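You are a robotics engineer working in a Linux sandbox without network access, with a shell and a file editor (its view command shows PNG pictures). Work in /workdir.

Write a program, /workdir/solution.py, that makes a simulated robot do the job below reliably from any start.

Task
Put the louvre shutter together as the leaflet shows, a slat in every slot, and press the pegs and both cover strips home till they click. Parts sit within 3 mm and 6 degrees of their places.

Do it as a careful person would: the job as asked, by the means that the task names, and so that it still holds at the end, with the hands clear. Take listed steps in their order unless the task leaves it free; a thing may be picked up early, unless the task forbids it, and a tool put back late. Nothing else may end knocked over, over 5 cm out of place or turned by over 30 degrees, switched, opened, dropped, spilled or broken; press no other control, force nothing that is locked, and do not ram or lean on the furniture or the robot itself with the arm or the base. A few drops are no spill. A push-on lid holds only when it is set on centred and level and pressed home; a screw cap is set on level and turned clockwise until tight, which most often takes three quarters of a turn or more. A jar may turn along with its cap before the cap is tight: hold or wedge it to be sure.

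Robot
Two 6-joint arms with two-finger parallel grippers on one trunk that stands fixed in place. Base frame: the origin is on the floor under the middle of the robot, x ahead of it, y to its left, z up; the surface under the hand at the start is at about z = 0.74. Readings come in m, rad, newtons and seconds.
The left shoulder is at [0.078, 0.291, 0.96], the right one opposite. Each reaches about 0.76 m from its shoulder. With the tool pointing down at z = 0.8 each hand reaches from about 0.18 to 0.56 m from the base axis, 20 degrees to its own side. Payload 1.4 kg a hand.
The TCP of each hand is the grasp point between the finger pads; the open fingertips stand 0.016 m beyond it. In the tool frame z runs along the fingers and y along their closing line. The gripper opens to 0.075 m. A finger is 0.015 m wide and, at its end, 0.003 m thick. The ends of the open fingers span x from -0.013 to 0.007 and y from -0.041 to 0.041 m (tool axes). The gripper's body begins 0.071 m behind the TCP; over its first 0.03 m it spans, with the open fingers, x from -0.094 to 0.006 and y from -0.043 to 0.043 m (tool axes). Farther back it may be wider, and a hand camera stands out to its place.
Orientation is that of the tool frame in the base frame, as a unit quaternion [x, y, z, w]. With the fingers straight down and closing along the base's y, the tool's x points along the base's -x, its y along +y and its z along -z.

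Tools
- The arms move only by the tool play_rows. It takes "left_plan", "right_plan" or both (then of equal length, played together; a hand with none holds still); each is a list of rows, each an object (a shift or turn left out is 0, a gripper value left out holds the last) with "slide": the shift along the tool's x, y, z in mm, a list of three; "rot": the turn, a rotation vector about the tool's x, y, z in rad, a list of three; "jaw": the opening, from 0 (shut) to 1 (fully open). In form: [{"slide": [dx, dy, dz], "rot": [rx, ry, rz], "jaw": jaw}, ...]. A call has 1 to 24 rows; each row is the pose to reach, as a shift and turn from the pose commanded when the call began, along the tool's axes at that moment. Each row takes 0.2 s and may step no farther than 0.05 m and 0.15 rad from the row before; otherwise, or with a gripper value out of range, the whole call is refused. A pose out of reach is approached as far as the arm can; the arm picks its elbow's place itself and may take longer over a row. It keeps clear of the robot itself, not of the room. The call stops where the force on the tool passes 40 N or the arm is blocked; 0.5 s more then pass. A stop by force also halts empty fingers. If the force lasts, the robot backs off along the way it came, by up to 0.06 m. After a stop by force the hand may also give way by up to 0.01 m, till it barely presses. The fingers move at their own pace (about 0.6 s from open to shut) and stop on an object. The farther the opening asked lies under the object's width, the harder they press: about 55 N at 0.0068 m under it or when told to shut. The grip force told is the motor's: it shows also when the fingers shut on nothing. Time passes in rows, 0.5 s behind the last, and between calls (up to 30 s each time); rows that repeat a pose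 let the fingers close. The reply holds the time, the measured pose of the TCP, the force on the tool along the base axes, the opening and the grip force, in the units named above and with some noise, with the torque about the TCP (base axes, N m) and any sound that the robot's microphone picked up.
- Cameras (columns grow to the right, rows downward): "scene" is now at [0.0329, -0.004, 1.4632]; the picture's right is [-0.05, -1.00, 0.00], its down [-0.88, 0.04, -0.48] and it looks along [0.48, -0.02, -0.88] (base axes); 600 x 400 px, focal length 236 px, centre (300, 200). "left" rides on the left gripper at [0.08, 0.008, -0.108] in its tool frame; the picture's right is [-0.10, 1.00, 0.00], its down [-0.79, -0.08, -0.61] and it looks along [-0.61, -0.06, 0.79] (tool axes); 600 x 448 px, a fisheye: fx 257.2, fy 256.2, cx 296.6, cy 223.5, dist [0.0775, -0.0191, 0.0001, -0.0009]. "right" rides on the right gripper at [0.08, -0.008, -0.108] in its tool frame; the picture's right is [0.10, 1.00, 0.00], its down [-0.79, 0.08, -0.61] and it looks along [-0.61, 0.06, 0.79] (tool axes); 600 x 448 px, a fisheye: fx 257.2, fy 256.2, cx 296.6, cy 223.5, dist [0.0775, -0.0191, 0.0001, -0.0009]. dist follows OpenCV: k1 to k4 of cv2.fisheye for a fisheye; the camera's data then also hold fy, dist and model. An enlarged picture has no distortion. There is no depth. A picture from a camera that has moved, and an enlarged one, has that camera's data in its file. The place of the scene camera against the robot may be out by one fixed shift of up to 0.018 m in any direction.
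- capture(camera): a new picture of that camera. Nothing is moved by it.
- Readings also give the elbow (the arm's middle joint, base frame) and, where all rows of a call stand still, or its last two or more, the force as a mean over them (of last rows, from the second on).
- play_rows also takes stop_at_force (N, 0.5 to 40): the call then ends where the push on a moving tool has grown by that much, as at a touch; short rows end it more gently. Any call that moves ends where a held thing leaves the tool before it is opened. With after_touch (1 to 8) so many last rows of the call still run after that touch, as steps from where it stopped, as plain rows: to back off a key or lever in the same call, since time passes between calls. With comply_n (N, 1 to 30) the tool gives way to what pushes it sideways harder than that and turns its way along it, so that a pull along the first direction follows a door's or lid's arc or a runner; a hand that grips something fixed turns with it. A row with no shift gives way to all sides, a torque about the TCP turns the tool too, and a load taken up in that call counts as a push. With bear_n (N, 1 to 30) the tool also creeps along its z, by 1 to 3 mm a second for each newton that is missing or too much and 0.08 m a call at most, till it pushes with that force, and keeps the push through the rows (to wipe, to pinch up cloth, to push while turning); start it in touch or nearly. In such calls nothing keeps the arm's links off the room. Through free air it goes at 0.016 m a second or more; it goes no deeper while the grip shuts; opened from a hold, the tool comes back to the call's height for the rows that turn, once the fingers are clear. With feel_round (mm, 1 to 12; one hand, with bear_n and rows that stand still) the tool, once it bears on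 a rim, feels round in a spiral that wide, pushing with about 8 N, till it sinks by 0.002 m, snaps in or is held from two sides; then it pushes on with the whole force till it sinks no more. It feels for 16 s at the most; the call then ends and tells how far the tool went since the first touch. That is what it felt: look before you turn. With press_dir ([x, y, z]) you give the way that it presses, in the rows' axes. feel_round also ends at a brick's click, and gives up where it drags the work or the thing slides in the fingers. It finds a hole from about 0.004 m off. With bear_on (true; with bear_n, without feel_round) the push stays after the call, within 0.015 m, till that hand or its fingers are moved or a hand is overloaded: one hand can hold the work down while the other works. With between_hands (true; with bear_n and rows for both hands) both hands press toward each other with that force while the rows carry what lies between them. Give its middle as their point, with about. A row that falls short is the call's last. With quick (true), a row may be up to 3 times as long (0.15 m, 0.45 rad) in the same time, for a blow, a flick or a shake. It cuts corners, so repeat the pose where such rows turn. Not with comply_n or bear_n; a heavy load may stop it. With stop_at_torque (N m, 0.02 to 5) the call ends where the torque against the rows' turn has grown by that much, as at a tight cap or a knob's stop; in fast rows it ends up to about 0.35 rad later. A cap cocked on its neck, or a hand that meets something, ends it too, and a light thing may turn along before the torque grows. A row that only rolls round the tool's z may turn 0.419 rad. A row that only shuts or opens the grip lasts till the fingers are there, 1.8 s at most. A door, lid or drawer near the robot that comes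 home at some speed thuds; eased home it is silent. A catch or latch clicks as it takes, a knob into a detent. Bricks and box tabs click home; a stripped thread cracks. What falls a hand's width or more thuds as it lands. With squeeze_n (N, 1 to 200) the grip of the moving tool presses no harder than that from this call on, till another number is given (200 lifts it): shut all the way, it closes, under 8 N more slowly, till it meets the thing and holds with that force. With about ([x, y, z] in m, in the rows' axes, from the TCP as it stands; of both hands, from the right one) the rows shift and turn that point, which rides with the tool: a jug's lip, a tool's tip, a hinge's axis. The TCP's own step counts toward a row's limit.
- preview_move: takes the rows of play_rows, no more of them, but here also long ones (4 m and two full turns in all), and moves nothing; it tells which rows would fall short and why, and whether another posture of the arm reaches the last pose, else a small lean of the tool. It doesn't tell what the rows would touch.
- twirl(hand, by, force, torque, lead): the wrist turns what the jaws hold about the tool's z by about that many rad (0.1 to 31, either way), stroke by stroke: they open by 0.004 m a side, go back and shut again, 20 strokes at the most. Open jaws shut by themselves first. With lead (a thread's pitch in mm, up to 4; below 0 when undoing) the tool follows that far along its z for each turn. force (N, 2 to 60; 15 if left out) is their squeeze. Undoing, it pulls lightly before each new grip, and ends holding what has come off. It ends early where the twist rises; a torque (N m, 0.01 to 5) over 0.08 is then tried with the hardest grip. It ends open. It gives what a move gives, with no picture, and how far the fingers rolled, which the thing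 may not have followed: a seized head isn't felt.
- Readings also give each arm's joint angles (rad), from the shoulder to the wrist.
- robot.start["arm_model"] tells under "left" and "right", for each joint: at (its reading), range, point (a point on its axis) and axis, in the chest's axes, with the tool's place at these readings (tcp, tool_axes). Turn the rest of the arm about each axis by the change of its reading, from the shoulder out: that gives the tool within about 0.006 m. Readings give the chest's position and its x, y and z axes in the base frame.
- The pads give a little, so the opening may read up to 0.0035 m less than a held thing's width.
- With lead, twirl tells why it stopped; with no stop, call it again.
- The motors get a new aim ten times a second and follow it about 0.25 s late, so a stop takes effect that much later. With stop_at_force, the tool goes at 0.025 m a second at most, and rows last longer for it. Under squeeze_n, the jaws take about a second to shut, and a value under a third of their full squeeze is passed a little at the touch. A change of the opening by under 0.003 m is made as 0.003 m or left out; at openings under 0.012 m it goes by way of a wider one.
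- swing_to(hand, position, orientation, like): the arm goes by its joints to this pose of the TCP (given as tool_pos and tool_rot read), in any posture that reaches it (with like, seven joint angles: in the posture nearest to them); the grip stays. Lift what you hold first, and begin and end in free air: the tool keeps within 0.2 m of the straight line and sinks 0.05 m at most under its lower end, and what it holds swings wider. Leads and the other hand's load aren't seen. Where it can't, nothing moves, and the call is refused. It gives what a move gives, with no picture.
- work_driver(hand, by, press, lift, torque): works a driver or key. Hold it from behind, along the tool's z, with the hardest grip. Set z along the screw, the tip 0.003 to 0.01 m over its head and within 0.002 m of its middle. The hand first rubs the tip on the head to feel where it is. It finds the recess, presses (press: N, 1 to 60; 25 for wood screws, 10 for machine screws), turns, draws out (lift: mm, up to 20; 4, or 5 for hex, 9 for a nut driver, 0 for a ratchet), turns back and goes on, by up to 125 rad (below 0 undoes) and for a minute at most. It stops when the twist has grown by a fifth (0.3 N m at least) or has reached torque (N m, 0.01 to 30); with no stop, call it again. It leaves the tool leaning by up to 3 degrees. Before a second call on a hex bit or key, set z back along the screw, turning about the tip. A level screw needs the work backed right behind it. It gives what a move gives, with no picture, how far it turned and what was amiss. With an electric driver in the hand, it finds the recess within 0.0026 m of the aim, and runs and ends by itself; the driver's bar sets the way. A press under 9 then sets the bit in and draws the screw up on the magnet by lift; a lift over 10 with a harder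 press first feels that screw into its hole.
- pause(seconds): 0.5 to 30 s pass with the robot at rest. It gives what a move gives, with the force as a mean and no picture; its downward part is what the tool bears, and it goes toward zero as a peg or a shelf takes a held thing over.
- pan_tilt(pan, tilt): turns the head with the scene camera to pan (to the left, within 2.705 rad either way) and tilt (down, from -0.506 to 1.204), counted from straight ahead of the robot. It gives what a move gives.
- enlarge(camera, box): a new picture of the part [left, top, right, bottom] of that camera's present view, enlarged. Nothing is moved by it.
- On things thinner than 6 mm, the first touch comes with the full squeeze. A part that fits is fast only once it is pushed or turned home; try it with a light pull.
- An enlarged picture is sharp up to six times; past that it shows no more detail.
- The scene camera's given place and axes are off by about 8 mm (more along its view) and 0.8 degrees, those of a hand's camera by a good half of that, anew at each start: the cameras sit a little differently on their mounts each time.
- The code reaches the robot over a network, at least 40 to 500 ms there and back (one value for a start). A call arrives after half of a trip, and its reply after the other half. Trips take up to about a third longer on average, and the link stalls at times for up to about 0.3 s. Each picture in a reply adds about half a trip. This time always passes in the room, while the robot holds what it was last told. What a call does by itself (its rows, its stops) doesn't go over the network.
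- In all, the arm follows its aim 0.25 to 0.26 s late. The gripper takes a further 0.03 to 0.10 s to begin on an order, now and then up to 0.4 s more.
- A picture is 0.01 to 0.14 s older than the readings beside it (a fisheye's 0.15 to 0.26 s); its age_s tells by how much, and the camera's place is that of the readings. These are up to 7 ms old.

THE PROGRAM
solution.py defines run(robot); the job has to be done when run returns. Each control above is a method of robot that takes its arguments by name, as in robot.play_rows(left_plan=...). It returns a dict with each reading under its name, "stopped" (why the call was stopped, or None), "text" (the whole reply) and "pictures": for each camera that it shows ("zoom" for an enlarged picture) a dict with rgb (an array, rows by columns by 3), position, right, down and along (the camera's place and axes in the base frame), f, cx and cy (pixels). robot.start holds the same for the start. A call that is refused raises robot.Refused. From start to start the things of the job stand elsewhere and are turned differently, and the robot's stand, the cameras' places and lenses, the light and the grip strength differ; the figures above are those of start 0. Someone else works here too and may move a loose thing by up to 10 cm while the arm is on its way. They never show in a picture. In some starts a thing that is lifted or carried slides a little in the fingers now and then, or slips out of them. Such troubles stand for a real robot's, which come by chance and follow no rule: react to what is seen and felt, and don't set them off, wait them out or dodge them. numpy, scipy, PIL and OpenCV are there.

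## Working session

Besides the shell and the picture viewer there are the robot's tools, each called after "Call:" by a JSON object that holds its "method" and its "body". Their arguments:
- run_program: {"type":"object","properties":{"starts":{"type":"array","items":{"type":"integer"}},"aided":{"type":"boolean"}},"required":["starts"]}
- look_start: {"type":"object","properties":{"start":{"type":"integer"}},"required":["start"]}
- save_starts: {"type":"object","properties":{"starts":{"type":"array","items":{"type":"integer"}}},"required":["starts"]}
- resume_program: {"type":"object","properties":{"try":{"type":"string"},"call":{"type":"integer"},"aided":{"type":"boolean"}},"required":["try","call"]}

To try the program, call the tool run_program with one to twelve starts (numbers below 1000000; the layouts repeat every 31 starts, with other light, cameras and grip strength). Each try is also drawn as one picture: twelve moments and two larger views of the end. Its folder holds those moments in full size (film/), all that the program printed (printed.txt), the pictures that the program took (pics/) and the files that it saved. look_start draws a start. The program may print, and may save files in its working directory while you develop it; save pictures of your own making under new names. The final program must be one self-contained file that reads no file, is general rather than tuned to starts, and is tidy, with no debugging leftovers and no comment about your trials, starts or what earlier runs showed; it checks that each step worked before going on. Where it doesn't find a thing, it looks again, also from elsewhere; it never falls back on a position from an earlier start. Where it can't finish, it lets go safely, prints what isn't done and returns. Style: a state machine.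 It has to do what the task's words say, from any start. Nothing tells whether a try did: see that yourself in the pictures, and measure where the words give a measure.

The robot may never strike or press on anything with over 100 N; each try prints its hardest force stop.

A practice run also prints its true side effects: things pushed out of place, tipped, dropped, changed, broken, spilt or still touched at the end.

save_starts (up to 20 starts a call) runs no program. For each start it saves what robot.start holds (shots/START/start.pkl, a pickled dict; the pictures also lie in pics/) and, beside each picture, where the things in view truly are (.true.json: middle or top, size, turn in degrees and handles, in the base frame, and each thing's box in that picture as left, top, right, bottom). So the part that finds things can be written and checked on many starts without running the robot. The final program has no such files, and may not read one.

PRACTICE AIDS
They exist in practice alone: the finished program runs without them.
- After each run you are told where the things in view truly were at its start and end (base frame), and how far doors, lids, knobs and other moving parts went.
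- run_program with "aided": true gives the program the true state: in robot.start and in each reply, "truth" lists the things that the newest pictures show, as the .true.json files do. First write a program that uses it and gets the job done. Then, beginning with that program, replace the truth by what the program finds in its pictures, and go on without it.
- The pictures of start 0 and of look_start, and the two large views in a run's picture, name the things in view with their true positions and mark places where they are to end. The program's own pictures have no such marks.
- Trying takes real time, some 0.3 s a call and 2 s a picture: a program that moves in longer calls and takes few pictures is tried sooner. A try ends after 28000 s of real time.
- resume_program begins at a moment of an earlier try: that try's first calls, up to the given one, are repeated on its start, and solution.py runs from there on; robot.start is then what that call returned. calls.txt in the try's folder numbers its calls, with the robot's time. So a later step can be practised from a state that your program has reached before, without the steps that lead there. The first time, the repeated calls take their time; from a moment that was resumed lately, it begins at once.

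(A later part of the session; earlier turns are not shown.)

```bash
cd /workdir && wc -l src/*.py dev/hooks.py && cat src/g_survey.py
```

```text
   181 src/a_geom.py
   263 src/b_parts.py
   309 src/c_vision.py
    96 src/d_search.py
   182 src/e_hand.py
   291 src/f_cell.py
   138 src/g_survey.py
   456 src/h_plan.py
   504 src/i_work.py
   219 src/j_job.py
    84 dev/hooks.py
  2723 total


# ---------------------------------------------------------------- the survey with the scene camera

BAR_Z = TABLE + 16 * MM
ROUGH = on_plane(4 * MM, 0.03)


class Survey:
    """Confirms the parts that are known and searches the bench for the others."""

    def __init__(self, cell):
        self.cell, self.kit = cell, cell.kit
        overview = cell.scene_view()
        self.tiles = [cell.scene_view([(x, y, BAR_Z) for x in (0.2, 0.86) for y in span])
                      for span in ((-0.1, 0.52), (-0.64, -0.02))]
        self.views = self.tiles + [overview]
        self.confirm()
        self.find_stiles()
        self.find_rails()
        self.find_holder()
        self.find_row(self.kit.rack, (0, 1, 0))
        self.find_row(self.kit.trestle, LIGHT_ON_DARK)
        self.bench = Bench(self.views, [apply(T, block(part.shape.half)) for part, T in self.kit.layout().items()])

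    def view_of(self, part):
        points = apply(part.world(), block(part.shape.half))
        return max(self.tiles, key=lambda view: view.shows(view.project(points)).mean())

    def close_view(self, part):
        return self.cell.scene_view(apply(part.world(), block(part.shape.half + 15 * MM)))

    def see(self, part, least=0.5):
        """Looks for a part, or for a stand by the parts in it."""
        if part.shape.pieces:
            return self.cell.see(self.view_of(part), part, least)
        parts = self.kit.carried_by(part)
        if parts and np.mean([self.cell.fit(self.view_of(p), p).score for p in parts[::3] + parts[-1:]]) < least - 0.05:
            return False
        for p in parts:
            self.cell.see(self.view_of(p), p, least - 0.1)
        return True

    def confirm(self):
        for part in self.kit.carried_by(None):
            if part.found:
                part.shoved(on_plane(2 * MM, 0.01))
                part.found = self.see(part)

    def rectangles(self, z, colour, half, count, **more):
        """Poses of likely tops of things at height z that are not part of a bar that is known."""
        known = [(T, part.shape.half) for part, T in self.kit.layout().items() if part in self.kit.bars]
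        found = find_bars(top_view(self.views, z), colour, 2 * half[0], 2 * half[1], count, **more)
        return [flat(x, y, z, yaw) for _, x, y, yaw in found
                if all(box_distance(np.array([x, y, BAR_Z]), *box) > 0 for box in known)]

    def best_of(self, part, poses, least):
        """Puts a part at the pose that fits the picture best."""
        fits = []
        for T in poses:
            part.place(None, T, ROUGH)
            fits.append((self.cell.fit(self.view_of(part), part).score, T))
            if fits[-1][0] > 0.85:
                break
        score, T = max(fits, key=lambda fit: fit[0], default=(0, part.world()))
        part.place(None, T, ROUGH)
        part.found = score > least and self.see(part, least)
        return part.found

    def end_notch(self, view, T, side):
        """How much more the top is marked at the last slot's notch than at the other end."""
        patch = np.array([(x, -side * y, 16) for x in np.linspace(-3, 3, 5) for y in (12, 14, 16)]) * MM
        marks = []
        for x in (SLOT_X[-1], -SLOT_X[-1]):
            notch, face = (sample(view.rgb[..., 1], view.project(apply(T, patch + (x, side * y, 0)))[None])
                           for y in (0, 20 * MM))
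            marks.append(np.abs(notch / np.median(face) - 1).mean())
        return marks[0] - marks[1]

    def find_stiles(self):
        """The two stiles are mirror images; they differ in the end at which the last slot comes out."""
        missing = [stile for stile in self.kit.stiles if not stile.found]
        for T in self.rectangles(BAR_Z + 16 * MM, LIGHT_ON_DARK, missing[0].shape.half, 5) if missing else ():
            probe, side = missing[0], 1 if missing[0] is self.kit.stiles[0] else -1
            fits = []
            for flip in (np.eye(4), HALF_TURN):
                probe.place(None, T @ shift(z=-16 * MM) @ flip, ROUGH)
                fits.append((self.cell.fit(self.view_of(probe), probe).score, probe.world()))
            if self.best_of(probe, [max(fits, key=lambda fit: fit[0])[1]], 0.55):
                view = self.close_view(probe)
                self.cell.see(view, probe)
                if self.end_notch(view, probe.world(), side) < 0:
                    probe.found = False
                    if len(missing) == 1 or not self.best_of(missing[1], [probe.world() @ HALF_TURN], 0.55):
                        continue
                missing = [stile for stile in missing if not stile.found]
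            if not missing:
                break

    def find_rails(self):
        missing = [rail for rail in self.kit.rails if not rail.found]
        poses = self.rectangles(BAR_Z + 16 * MM, LIGHT_ON_DARK, (0.06, 0.018), 14) if missing else []
        for rail in missing:
            if self.best_of(rail, [T @ shift(z=-16 * MM) for T in poses], 0.6):
                poses = [T for T in poses if norm((T - rail.world())[:2, 3]) > 30 * MM]

    def find_holder(self):
        """The holder is told from other blocks by the pegs that stand in it."""
        holder, pegs = self.kit.holder, self.kit.carried_by(self.kit.holder)
        if holder.found:
            return
        poses = self.rectangles(TABLE + 22 * MM, holder.shape.colour, holder.shape.half, 12)
        for T, flip in itertools.product(poses, (np.eye(4), HALF_TURN)[:1 + (0 < len(pegs) < 4)]):
            holder.place(None, T @ shift(z=-11 * MM) @ flip, ROUGH)
            holder.found = True
            if self.cell.fit(self.view_of(holder), holder).score > 0.45:
                view = self.close_view(holder)
                if self.cell.see(view, holder) and self.standing(view, pegs):
                    return
            holder.found = False

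    def standing(self, view, pegs):
        return not pegs or np.mean([self.cell.fit(view, peg).score for peg in pegs]) > 0.4

    def find_row(self, stand, colour):
        """Finds a rack by the parts that lie side by side in it."""
        parts = self.kit.carried_by(stand)
        if stand.found or not parts:
            return
        offsets, half = np.array([part.T[1, 3] for part in parts]), parts[0].shape.half
        top = parts[0].T[2, 3] + half[2]
        for side in (1, -1):
            for T in self.rectangles(TABLE + stand.shape.half[2] + top, colour, half, 3, row=side * offsets):
                stand.place(None, T @ shift(z=-top) @ turn(z=np.pi * (side < 0)), on_plane(2.5 * MM, 0.015))
                stand.found = True
                stand.found = self.see(stand)
                if stand.found:
                    return
```

```bash
cd /workdir && cat src/f_cell.py
```

```text
# ---------------------------------------------------------------- the robot and what it sees

PALE = {'stile', 'rail', 'slat', 'strip'}


class Part(Body):
    """A part of the kit or a stand; `seat` is its place in the shutter once it has been put there.

    A small part is `astray` when it was found off its stand, and is then taken with other grasps.
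    """

    def __init__(self, belief, name, shape, *ways):
        super().__init__(belief, np.eye(4), np.zeros(6), None, shape, name)
        self.ways, self.found, self.astray, self.seat, self.origin = ways, False, False, None, None
        self.weight, self.bulky = 8 * shape.half.prod() * 5000, shape.half.min() > 10 * MM

    @property
    def grasps(self):
        return self.ways[self.astray]

    def known(self):
        return self.found and self.bearer().found

    def bearer(self):
        """The part on the bench or in a hand that this one rides on, or else itself."""
        return self.parent.bearer() if isinstance(self.parent, Part) else self

    def place(self, parent, T, sigma):
        """Sets its pose in the room, and lets it ride on a parent from now on."""
        self.put(parent, T if parent is None else inv(parent.world()) @ T, sigma)

    def shoved(self, sigma):
        """Allows for its having moved along and about the room's axes."""
        self.doubt(sigma, pose(self.world()[:3, :3].T))


class Seat:
    """A place in the shutter: a pose on a host stile, the way in, and how far the part goes along it."""

    def __init__(self, name, host, local, way, depth, mouths=()):
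        self.name, self.host, self.local, self.way, self.depth = name, host, local, np.array(way), depth * MM
        self.mouths, self.part, self.turn = np.array(mouths), None, np.eye(4)
        self.done, self.snaps, self.presses, self.mends = False, 0, 0, 0

    def fill(self, part):
        self.part, part.seat = part, self

    def vacate(self):
        self.part.seat = self.part = None
        self.done, self.snaps, self.presses, self.mends = False, 0, 0, 0

    def direction(self):
        return self.host.world()[:3, :3] @ self.way

    def outside(self, distance):
        """The shift, in the seat's own axes, of a part that still has that far to go."""
        return shift(*-distance * self.way @ self.local[:3, :3])


class Kit:
    """The parts, the stands that they come in, and the seats in the order of the leaflet.

    `drawn` tells how far the slat rack has been drawn toward the robot.
    """
    IN_HOLDER, IN_RACK, ON_TRESTLE = np.array([(0.4, 0.4, 0.3, 15, 15, 0), (1.5, 0.5, 0.2, 20, 2, 8),
                                               (1.5, 1.5, 1, 2, 2, 10)]) * MM
    PLAY = {'rail': np.array([0.4, 0.5, 0, 0, 0, 7]) * MM, 'stile': np.array([0, 1, 0, 0, 0, 6]) * MM}

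    def __init__(self, belief):
        def bar(name, shape, places, symmetric=False):
            return Part(belief, name, shape, bar_grasps(shape, places, symmetric))

        def small(count, name, shape, grasps):
            ways = grasps(shape), grasps(shape, astray=True)
            return [Part(belief, name, shape, *ways) for _ in range(count)]

        self.stiles = [bar('stile', stile_shape(side), (0, -30, 30, -60, 60, -90, 90, -120, 120)) for side in (1, -1)]
        self.rails = [bar('rail', rail_shape(), (0, -20, 20, -40, 40), symmetric=True) for _ in range(2)]
        self.pegs = small(4, 'peg', peg_shape(), peg_grasps)
        self.slats = small(9, 'slat', slat_shape(), slat_grasps)
        self.strips = small(2, 'strip', strip_shape(), strip_grasps)
        self.holder = bar('peg holder', stand_shape((68, 20, 11), solid=True), (0,))
        self.rack = Part(belief, 'slat rack', stand_shape((52, 160, 12)))
        self.trestle = Part(belief, 'strip rack', stand_shape((56, 46, 8)))
        self.stocks = {'peg': self.stock(self.holder, self.pegs, (32, 0, 0), 14.5, self.IN_HOLDER),
                       'slat': self.stock(self.rack, self.slats, (0, 33, 0), 16, self.IN_RACK),
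                       'strip': self.stock(self.trestle, self.strips, (0, 57, 0), 13, self.ON_TRESTLE)}
        self.bars, self.drawn = self.stiles + self.rails, 0.0
        self.pieces = self.bars + self.pegs + self.slats + self.strips
        self.parts = self.pieces + [self.holder, self.rack, self.trestle]
        first, second = self.stiles
        self.frame = Body(belief, np.eye(4), np.zeros(6), first, Shape(np.zeros(3)))
        across, slant = turn(z=np.pi / 2), turn(y=SLOT_SLANT)
        self.seats = [Seat('stile', first, np.eye(4), -EZ, 0)]
        ends = (RAIL_X, -RAIL_X)
        self.seats += [Seat('rail', first, shift(x, -STILE_Y) @ across, EY, 26, [(x, 0, 0)]) for x in ends]
        self.seats += [Seat('stile', first, shift(y=-2 * STILE_Y), EY, 26, [(x, -2 * STILE_Y, 0) for x in ends])]
        self.seats += [Seat('peg', stile, shift(x, side * (PEG_Y - STILE_Y), 8 * MM), -EZ, 28.5)
                       for x in ends for stile, side in ((first, 1), (second, -1))]
        self.seats += [Seat('slat', first, shift(x, -STILE_Y, 16 * MM) @ slant @ shift(z=-19.33 * MM) @ across,
                            -slant[:3, 2], 38) for x in SLOT_X]
        self.seats += [Seat('strip', stile, shift(0, side * (PIN_Y - STILE_Y), 21 * MM), -EZ, 10)
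                       for stile, side in ((first, 1), (second, -1))]
        self.frame_seats, self.peg_seats, self.slat_seats = self.seats[:4], self.seats[4:8], self.seats[8:17]

    @staticmethod
    def stock(stand, parts, pitch, height, sigma):
        """Sets parts in a row on their stand, with pitch and height in mm; gives the stand, places and doubt."""
        for k, part in enumerate(parts):
            place = np.array(pitch) * (k - (len(parts) - 1) / 2) + height * EZ
            part.put(stand, shift(*place * MM), sigma)
            part.found = True
        return stand, [part.T for part in parts], sigma

    def missing(self):
        return [part for part in self.pieces if not part.known()]

    def carried_by(self, parent):
        return [part for part in self.parts if part.parent is parent]

    def lose(self, part):
        """Notes that a part has to be searched for; the frame's bars are only ever lost together."""
        if part.seat and part not in self.bars:
            part.seat.vacate()
        if not part.seat:
            part.place(None, part.world(), on_plane(4 * MM, 0.03))
            part.found = False

    def shove(self, share=1.0):
        """Allows for a push having moved the frame, set it askew, or opened joints that have no pegs yet."""
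        first, second = self.stiles
        first.doubt(share * SHOVED)
        riders = [part for part in self.carried_by(first) if part.name not in ('peg', 'strip')]
        for part in riders:
            if part.name in self.PLAY and not all(seat.snaps for seat in self.peg_seats):
                part.doubt(share * self.PLAY[part.name])
        if second in riders:
            moves = {part: (PEG_Y, 0, 0, 0, 0, 1) for part in riders} | {second: (2 * PEG_Y, 0, 0, 0, 0, 0)}
            first.belief.loosen({part: 0.012 * share * np.array(move) for part, move in moves.items()})

    def racking(self):
        """How far the second stile is shifted along the first."""
        return twist(self.stiles[0].world(), self.stiles[1].world())[0]

    def planned(self, seat):
        """A seat's pose on the first stile, in a true frame."""
        return seat.local if seat.host is self.stiles[0] else self.seats[3].local @ seat.local

    def seat_pose(self, seat, square=True):
        """Where a part belongs, given the frame as it truly lies; the second stile may follow askew rails."""
        T = seat.host.world() @ seat.local
        if seat is self.frame_seats[3] and not square:
            tips = [apply(inv(T) @ rail.world(), [(s * 86 * MM, 0, 0) for s in (-1, 1)]) for rail in self.rails]
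            return T @ shift(np.mean([ends[ends[:, 1].argmin(), 0] for ends in tips]))
        if seat in self.slat_seats:
            other = self.stiles[1].world() @ shift(y=2 * STILE_Y) @ seat.local
            return pose(rot((0, 0, self.racking() / (2 * STILE_Y))) @ T[:3, :3], (T + other)[:3, 3] / 2)
        return T

    def to_go(self, seat, part):
        """How far the hindmost end of a part still has to go into a seat."""
        span = {'stile': RAIL_X, 'slat': 60 * MM, 'strip': PIN_X}.get(part.name, 0)
        ends = apply(part.world(), [(s * span, 0, 0) for s in (-1, 1)])
        return ((self.seat_pose(seat)[:3, 3] - ends) @ seat.direction()).max()

    def skew(self, seat, part):
        """How far a bar in a seat is turned on the bench from where it belongs."""
        return abs(twist(self.seat_pose(seat) @ seat.turn, part.world())[5])

    def suiting(self, seat):
        if seat.name == 'stile':
            return [self.stiles[seat is not self.seats[0]]]
        return [part for part in self.parts if part.name == seat.name]

    def layout(self, *without):
        return {part: part.world() for part in self.parts if part.known() and part not in without}


class Cell:
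    """The link to the robot, with the belief about its arms, its cameras and the parts."""

    def __init__(self, robot):
        self.robot, self.belief, self.snaps, self.arms_apart = robot, Belief(), 0, 38 * MM
        self.left, self.right = self.hands = [Hand(self, name) for name in SIDE]
        self.kit = Kit(self.belief)
        self.head = self.overview = None

    def other(self, hand):
        return self.left if hand is self.right else self.right

    def call(self, control, **arguments):
        reply = getattr(self.robot, control)(**arguments)
        self.snaps += len(re.findall('snap|click', str(reply.get('heard'))))
        if 'meet the other arm' in reply['text']:
            self.arms_apart = min(self.arms_apart + 12 * MM, 65 * MM)
        return reply

    def picture(self, camera, box=None):
        if box is None:
            return self.robot.capture(camera=camera)['pictures'][camera]
        return self.robot.enlarge(camera=camera, box=[int(v) for v in box])['pictures']['zoom']

    def hand_view(self, hand, points=None):
        """The whole picture of a hand's camera, or one enlarged round some points."""
        box = None
        if points is not None:
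            pixels = hand.view.project(points)
            span = np.clip(np.ptp(pixels, axis=0).max(), 120, 320)
            low = np.clip((pixels.min(0) + pixels.max(0) - span) / 2, 0, hand.view.size - span)
            box = np.r_[low, low + span]
        picture = self.picture(hand.name, box)
        q = inverse(hand.side, camera_pose(picture) @ inv(hand.mount))
        if np.abs(q - hand.motors).max() < 0.02:
            hand.sense(q)
        return View(picture, hand.camera)

    def scene_view(self, points=None):
        """The whole scene picture, or one enlarged round some points."""
        if points is None:
            picture = self.picture('scene')
            if self.head is None:
                mount = Body(self.belief, flat(*picture['position'], 0), np.array([0, 0, 12, 14, 14, 0]) * MM)
                self.head = Body(self.belief, inv(mount.T) @ camera_pose(picture), np.zeros(6), mount)
            self.overview = View(picture, self.head)
            return self.overview
        pixels, size = self.overview.project(points), self.overview.size
        span = size * np.clip((np.ptp(pixels, axis=0) / size).max(), 1 / 6, 1)
        low = np.clip((pixels.min(0) + pixels.max(0) - span) / 2, 0, size - span)
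        return View(self.picture('scene', np.r_[low, low + span]), self.head)

    def outline(self, view, body):
        """A fit yet to be solved, which leaves out edges that are hidden or lie before wood of the same shade."""
        others = [(part.shape, T, -0.3 * MM, {'slat'} != {body.name, part.name} <= PALE)
                  for part, T in self.kit.layout(body).items()]
        for hand in self.hands:
            margin = 6 * MM if view.camera is not hand.camera else 0.2 * MM if body is hand.held else 0.7 * MM
            others += [(shape, T, margin, False) for shape, T in hand.solids()]
        return Fit(view, body, others)

    def fit(self, view, body):
        return self.outline(view, body).solve()

    def fit_wider(self, view, fit, add_doubt, gain=0.15, least=0.7):
        """Tries a poor fit again with more doubt, which is kept only if it explains the picture far better."""
        cov = self.belief.cov.copy()
        add_doubt()
        wider = self.fit(view, fit.body)
        SEEN.append(f'wider{fit.score:.2f}>{wider.score:.2f}')  #dbg
        if wider.score > max(fit.score + gain, least) and wider.count > fit.count / 2:
            return wider
        self.belief.cov = cov
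        return fit

    def see(self, view, body, least=None):
        """Looks for a part near where it is believed to be; tells whether it is there, or None if that is unclear."""
        fit, least = self.fit(view, body), least or (0.45 if body.name == 'slat' else 0.55)
        if fit.count >= 30 and fit.score < 0.6 and body.bearer().parent is None:
            fit = self.fit_wider(view, fit, lambda: body.bearer().shoved(SHOVED))
        SEEN.append(f'{body.name}:{fit.score:.2f}/{fit.count}/{norm(fit.offset[:3]) * 1e3:.1f}')  #dbg
        if fit.score >= least:
            fit.accept()
        return fit.score >= least or (None if fit.count < 30 or fit.score > 0.3 else False)

    def find_frame(self, view):
        """Fits the frame's bars all at once, allowing for a hard shove; tells whether it has had one."""
        first, frame = self.kit.stiles[0], self.kit.frame
        frame.shape.edges = np.vstack([moved_edges(inv(first.world()) @ bar.world(), self.outline(view, bar).edges)
                                       for bar in self.kit.bars if bar.bearer() is first])
        fit = self.fit(view, frame)
        wider = self.fit_wider(view, fit, lambda: first.shoved(4 * SHOVED), 0.08, 0.55)
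        if wider is not fit:
            print('   FRAME FOUND', mm(wider.offset), fit.score, wider.score)  #dbg
            wider.accept()
        return wider is not fit

    def see_all(self, view, parts):
        """Looks for some parts; if a bar of the frame is not seen, the whole frame may have moved."""
        seen = {part: self.see(view, part) for part in parts}
        if any(seen[part] is False and part.seat and part.bulky for part in parts) and self.find_frame(view):
            seen = {part: self.see(view, part) for part in parts}
        return seen

    def find_fingers(self, hand):
        """Finds how the hand's camera sits, from the outline of the open fingers."""
        jaws = Body(self.belief, np.eye(4), np.zeros(6), hand.arm, open_jaws_shape())
        fit = Fit(self.hand_view(hand, apply(hand.tool(), 1.15 * jaws.shape.edges[:, 0])), jaws, []).solve()
        if fit.score > 0.4:
            fit.accept()
        return fit.score > 0.4
```

```bash
cd /workdir && cat src/j_job.py; cat dev/hooks.py; cat mk.sh
```

```text
# ---------------------------------------------------------------- the job

class Job:
    """The state machine: each state is a method that does its work and returns the next state."""
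    MOST_SETBACKS = 7
    TAMPS = {'peg': [(0, PRESS)] * 5, 'slat': [(0, (1.5, 2.5, 4)), (0, (2, 4, 6)), (0, (3, 5, 7))],
             'strip': [(0, PRESS[1:4]), (0, PRESS[1:]), (40 * MM, PRESS[1:]), (-40 * MM, PRESS[1:]), (0, PRESS[1:])]}

    def __init__(self, robot):
        self.cell = Cell(robot)
        self.kit, self.hands = self.cell.kit, self.cell.hands
        self.planner = self.worker = self.site = self.seat = self.move = None
        self.setbacks, self.findings, self.reviewed = collections.Counter(), collections.Counter(), False

    def run(self, state):
        while state:
            try:
                state = state()
            except (Setback, self.cell.robot.Refused, np.linalg.LinAlgError) as trouble:
                print(f'Setback: {trouble}')
                self.setbacks[self.seat] += 1
                spent = self.setbacks[self.seat] - self.MOST_SETBACKS
                state = self.recover if spent <= 0 else self.give_up if spent <= 2 else self.report

    def clear_view(self):
        """Takes the arms out of the scene camera's view, the left one straight back, as a wall stands beside it."""
        left, right = self.hands
        start, rest = forward(left.side, left.aim), forward(left.side, left.rest)
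        left.play([inverse(left.side, between(start, rest, share)) for share in np.linspace(0.1, 1, 10)])
        right.play([right.rest])
        self.cell.call('pan_tilt', pan=-0.08, tilt=1.0)
        self.cell.call('pause', seconds=0.5)
        return self.survey

    def survey(self):
        self.planner = Planner(self.cell, Survey(self.cell).bench)
        self.worker = Worker(self.cell, self.planner)
        return self.search

    def search(self):
        missing = [part.name for part in self.kit.pieces if not part.known()]
        if missing:
            raise Setback('not found: ' + ', '.join(missing))
        return self.prepare

    def prepare(self):
        for hand in self.hands:
            if not hand.calibrated:
                self.worker.calibrate(hand)
                self.worker.park(hand)
        if self.kit.seats[0].part:
            return self.choose
        plan = self.planner.leniently(self.planner.choose_site, margins=(6 * MM, 0, -4 * MM))
        if not plan:
            raise Setback('there is no room for the shutter')
        self.site, self.move = plan
        return self.begin if self.move else self.choose

    def choose(self):
        """Turns to the next seat. The work is looked over before the strips cover it, and at the end."""
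        self.seat = seat = next((seat for seat in self.kit.seats if not seat.done), None)
        hand, planner = next((hand for hand in self.hands if hand.held), None), self.planner
        if seat and seat.part:
            return self.inspect
        if seat in (self.kit.seats[-2], None) and not self.reviewed and not hand:
            return self.review
        if seat is None:
            return self.report
        if self.kit.seats[0].part:
            self.site = self.kit.stiles[0].world()
        if hand:
            self.move = planner.leniently(planner.going_on, hand, self.kit.layout(hand.held), self.site, seat)
        else:
            self.move = planner.leniently(planner.next_move, self.kit.layout(), self.site, seat)
        return self.begin

    def begin(self):
        if not self.move:
            raise Setback(f'no hand can bring a {self.seat.name} to its place')
        self.reviewed = False
        self.worker.park(self.cell.other(self.move.hand))
        if self.move.skill in ('lay', 'insert') and not self.move.hand.held:
            self.worker.fetch(self.move)
        return getattr(self, self.move.skill)

    def rake(self):
        self.worker.rake(self.move)
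        return self.choose

    def draw(self):
        self.worker.draw(self.move)
        return self.choose

    def square(self):
        self.worker.square(self.move)
        return self.choose

    def lay(self):
        move = self.move
        self.worker.lay(move.hand, move.target)
        if move.seat:
            move.seat.fill(move.part)
        return self.choose

    def insert(self):
        Fitting(self.worker, self.move).run()
        return self.choose

    def inspect(self):
        """Judges how a part sits: it is done, or a joint has to be mended, or it has to be pressed home."""
        seat, part = self.seat, self.seat.part
        gap, skew = self.kit.to_go(seat, part), self.kit.skew(seat, part)
        print('   inspect', part.name, mm(gap), mm(skew), seat.snaps, seat.presses, seat.mends)  #dbg
        if part in self.kit.bars:
            seat.done = seat.mends > 1 or (gap < 1.5 * MM and skew < 0.012)
            return self.choose if seat.done else self.mend(seat)
        seat.done = gap < 2.5 * MM and not seat.presses if part.name == 'slat' else seat.snaps > 0
        if seat.done:
            return self.choose
        if part.name == 'peg' and gap > STUCK['peg'] and seat.mends <= seat.presses:
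            return self.mend(self.kit.frame_seats[-1])
        return self.press_home()

    def mend(self, joint):
        """Plans to take a bar where it sits and push it home once more."""
        self.seat.mends += 1
        self.move = self.planner.leniently(self.planner.transfer, joint.part, self.kit.layout(),
                                           self.kit.seat_pose(joint), joint)
        return self.begin if self.move else self.choose

    def press_home(self):
        tamps = self.TAMPS[self.seat.name]
        x, _ = tamps[min(self.seat.presses, len(tamps) - 1)]
        self.move = self.planner.leniently(self.planner.tamping, self.seat.part, x)
        return self.begin

    def tamp(self):
        """A part that stays far out has missed its seat, and one that the fingers do not meet is not there."""
        seat, tamps = self.seat, self.TAMPS[self.seat.name]
        proud = self.worker.tamp(self.move, tamps[min(seat.presses, len(tamps) - 1)][1])
        seat.presses += 1
        there = proud > -4.5 * MM
        home = proud < 2.5 * MM if seat.name == 'slat' else proud < 1.3 * MM and seat.presses >= len(tamps)
        seat.done = (home and there) or seat.snaps > 0
        if seat.done or (there and seat.presses < len(tamps) and (proud < STUCK[seat.name] or seat.name == 'peg')):
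            return self.choose
        self.kit.lose(seat.part)
        raise Setback(f'the {seat.name} does not go home')

    def review(self):
        """Looks the shutter over with the hands away; a frame that is askew and slats that stand out are seen to."""
        kit, seen = self.kit, {}
        for hand in self.hands:
            self.worker.park(hand)
        view = self.cell.scene_view(apply(kit.stiles[0].world() @ FRAME_BOX[0], block(FRAME_BOX[1])))
        kit.shove()
        SEEN.clear()  #dbg
        for part in (seat.part for seat in kit.seats if seat.part):
            part.doubt(np.array([0, 0, 2, 0, 20, 0]) * MM * (part.name == 'slat'))
            seen[part] = self.cell.see(view, part)
        print(NCALL[0], 'REVIEW', *SEEN, 'racking', mm(kit.racking()), 'to go', *(mm(kit.to_go(p.seat, p)) for p in seen))  #dbg
        self.worker.check_frame(seen)
        if abs(kit.racking()) > 1.7 * MM and self.findings['askew'] < 5:
            self.findings['askew'] += 1
            self.move = self.planner.leniently(self.planner.squaring)
            if self.move:
                return self.begin
        for seat in (seat for seat in kit.slat_seats if seat.part and self.findings[seat] < 2):
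            if seen[seat.part] is False or kit.to_go(seat, seat.part) > 2.5 * MM:
                seat.done, seat.presses = False, 1
                self.findings[seat] += 1
        self.reviewed = True
        return self.choose

    def free_hands(self, lay_all):
        """What has entered its seat is left there; a held bar, or on request any held part, is laid back."""
        for hand in self.hands:
            if hand.held and hand.held.seat:
                hand.relax()
        for hand in sorted(self.hands, key=lambda hand: bool(hand.held)):
            part = hand.held
            if part and part.seat:
                proud = self.kit.to_go(part.seat, part)
                self.worker.release(hand, part.seat.host, part.world(), SHOVED)
                self.worker.settle(part.seat, proud)
            elif part and not hand.holds():
                hand.held = None
                self.kit.lose(part)
                on_drop(self, hand, part)  #dbg
            self.worker.withdraw(hand)
        for hand in sorted(self.hands, key=lambda hand: bool(hand.held)):
            if hand.held and (hand.held.bulky or lay_all):
                stand, T = hand.held.origin
                self.worker.lay(hand, stand.world() @ T if stand else T)
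            self.worker.park(hand)

    def recover(self):
        if self.worker:
            self.free_hands(lay_all=False)
        return self.survey

    def give_up(self):
        if self.worker:
            self.free_hands(lay_all=True)
        return self.report

    def report(self):
        left = collections.Counter(seat.name for seat in self.kit.seats if not seat.done)
        if left:
            print('Not done: ' + ', '.join(f'{count} x {name}' for name, count in left.items()))
        else:
            print('The shutter is together.' if self.reviewed else 'Not done: the last check of the shutter')


def run(robot):
    job = Job(robot)
    job.run(job.clear_view)


# ======== dev hooks
import pickle, time
np.set_printoptions(precision=4, suppress=True, linewidth=170)
WALL=[0,0]; SEEN=[]; LOG=[]; CALLS=[]; NCALL=[0]
def _clean(r): return {k:v for k,v in r.items() if k not in('pictures','arm_model')}
_call=Cell.call
def call(self,control,**a):
    t0=time.time(); r=_call(self,control,**a); NCALL[0]+=1; WALL[0]+=time.time()-t0
    CALLS.append(dict(n=NCALL[0],wall=time.time()-t0,control=control,a=a,r=_clean(r),q={H.name:H.arm.q.copy() for H in self.hands}))
    if r.get('heard'): print(f"[{NCALL[0]}] SOUND",r.get('heard'))
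    if r['stopped']: print(f"[{NCALL[0]}] STOP {r['stopped'][:150]}")
    if 'out of reach' in r['text']: print(f"[{NCALL[0]}] SHORT",[l[50:] for l in r['text'].splitlines() if 'out of reach' in l])
    return r
Cell.call=call
_picture=Cell.picture
def picture(self,camera,box=None):
    t0=time.time(); p=_picture(self,camera,box); NCALL[0]+=1; WALL[1]+=time.time()-t0
    pickle.dump(dict(n=NCALL[0],tag=str(NCALL[0]),cam=camera,box=box,pic=p,r=CALLS[-1]['r'] if CALLS else None),_LOG); _LOG.flush(); return p
Cell.picture=picture
def dump():
    print('wall calls/pics',np.round(WALL),'cpu',round(time.process_time()))
    pickle.dump(CALLS,open('calls.pkl','wb'))
import sys,types,builtins,traceback
_OUT=open('out.txt','w',buffering=1); _LOG=open('logs.pkl','wb')
def print(*a,**k): builtins.print(*a,**k,file=_OUT)
def _alias():
    m=types.ModuleType('<run_path>'); m.__dict__.update(globals()); sys.modules['<run_path>']=m
def say(h,*tag):
    print(NCALL[0],h.name[0],*tag,'F',np.round(h.force,1),'w',round(h.width*1e3,1))
def mm(v): return np.round(np.asarray(v)*1e3,1)
def save_state(j):
    _alias(); c=j.cell; r=c.robot; c.robot=None; o=c.overview; c.overview=None
    pickle.dump((j,NCALL[0]),open(f'state_{NCALL[0]}.pkl','wb')); c.robot=r; c.overview=o
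_choose=Job.choose
def choose(self):
    n=sum(s.done for s in self.kit.seats)
    if n>=UNTIL or time.time()-T0>BUDGET: return None
    seat=next((s for s in self.kit.seats if not s.done),None)
    if seat and not seat.part: save_state(self)
    return _choose(self)
Job.choose=choose
_begin=Job.begin
def begin(self):
    m=self.move
    if m:
        g=m.grasp; extra=('roll',g.roll,'taken',mm(g.taken[:3,3]),'lean',np.round(g.taken[:2,2],2)) if g else ('held',)
        what='mend' if m.part.seat and m.skill=='insert' else m.skill+'!'*(m.skill=='lay' and not m.seat)
        print(f'=== {NCALL[0]} t={CALLS[-1]["r"]["time"] if CALLS else 0} wall={time.time()-T0:.0f} seat',self.kit.seats.index(self.seat or self.kit.seats[0]),m.hand.name,m.part.name,what,round(m.cost,1),*extra)
    return _begin(self)
Job.begin=begin
T0=time.time()
def run(robot):
    try:
        if RESUME:
            _alias(); j,NCALL[0]=pickle.load(open(RESUME,'rb')); j.cell.robot=robot; j.cell.scene_view(); j.run(j.choose)
        else:
            j=Job(robot); j.run(j.clear_view)
        print('END',[int(s.done) for s in j.kit.seats])
    except Exception: print(traceback.format_exc())
    dump()

def on_drop(j,hand,part):
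    print('DROP',part.name,mm(part.world()[:3,3]))
_search=Job.search
def search(j):
    c,w=j.cell,j.worker
    for part in list(j.kit.pieces):
        if not part.found and part.origin:
            P=part.world(); at=np.r_[P[:2,3],BAR_Z]; views=[c.scene_view(at+block((.15,.15,.02)))]
            truth=[c.robot.capture(camera='scene').get('truth')]; NCALL[0]+=1
            hand=j.move.hand
            try:
                w.travel(hand,hand.arm.joints_for(tool_down(0,at+(0,0,.11))),OPENING); views.append(c.hand_view(hand)); truth.append(c.robot.capture(camera=hand.name).get('truth')); NCALL[0]+=1; w.park(hand)
            except Setback as e: print(e)
            _alias(); r=c.robot; c.robot=None; pickle.dump((j,part,views,truth),open(f'drop_{NCALL[0]}.pkl','wb')); c.robot=r
            if part.origin[0] is not None:
                part.put(*part.origin,on_plane(.002,.02)); part.found=c.see(views[0],part,.7)
                print('RESCUE back in place',part.found)
                if not part.found:
                    part.put(None,shift(2,2,0),on_plane(.002,.02)); j.kit.pieces.remove(part); part.name='lost'; j.seat.done=True; print('SKIPPED',j.seat.name)
    return _search(j)
Job.search=search
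#!/bin/bash
# ./mk.sh            -> final;  ./mk.sh 'CFG' [scripts] -> dev
cd /workdir
if [ -z "$1" ]; then cat src/*.py | grep -v '#dbg$' > solution.py
else echo "RESUME=None; UNTIL=99; SKIP=2; BUDGET=9999; $1" > /tmp/cfg.py; shift; cat src/*.py /tmp/cfg.py dev/hooks.py "$@" > solution.py; fi
python3 -m py_compile solution.py && python3 -m pyflakes solution.py 2>/dev/null | head
```

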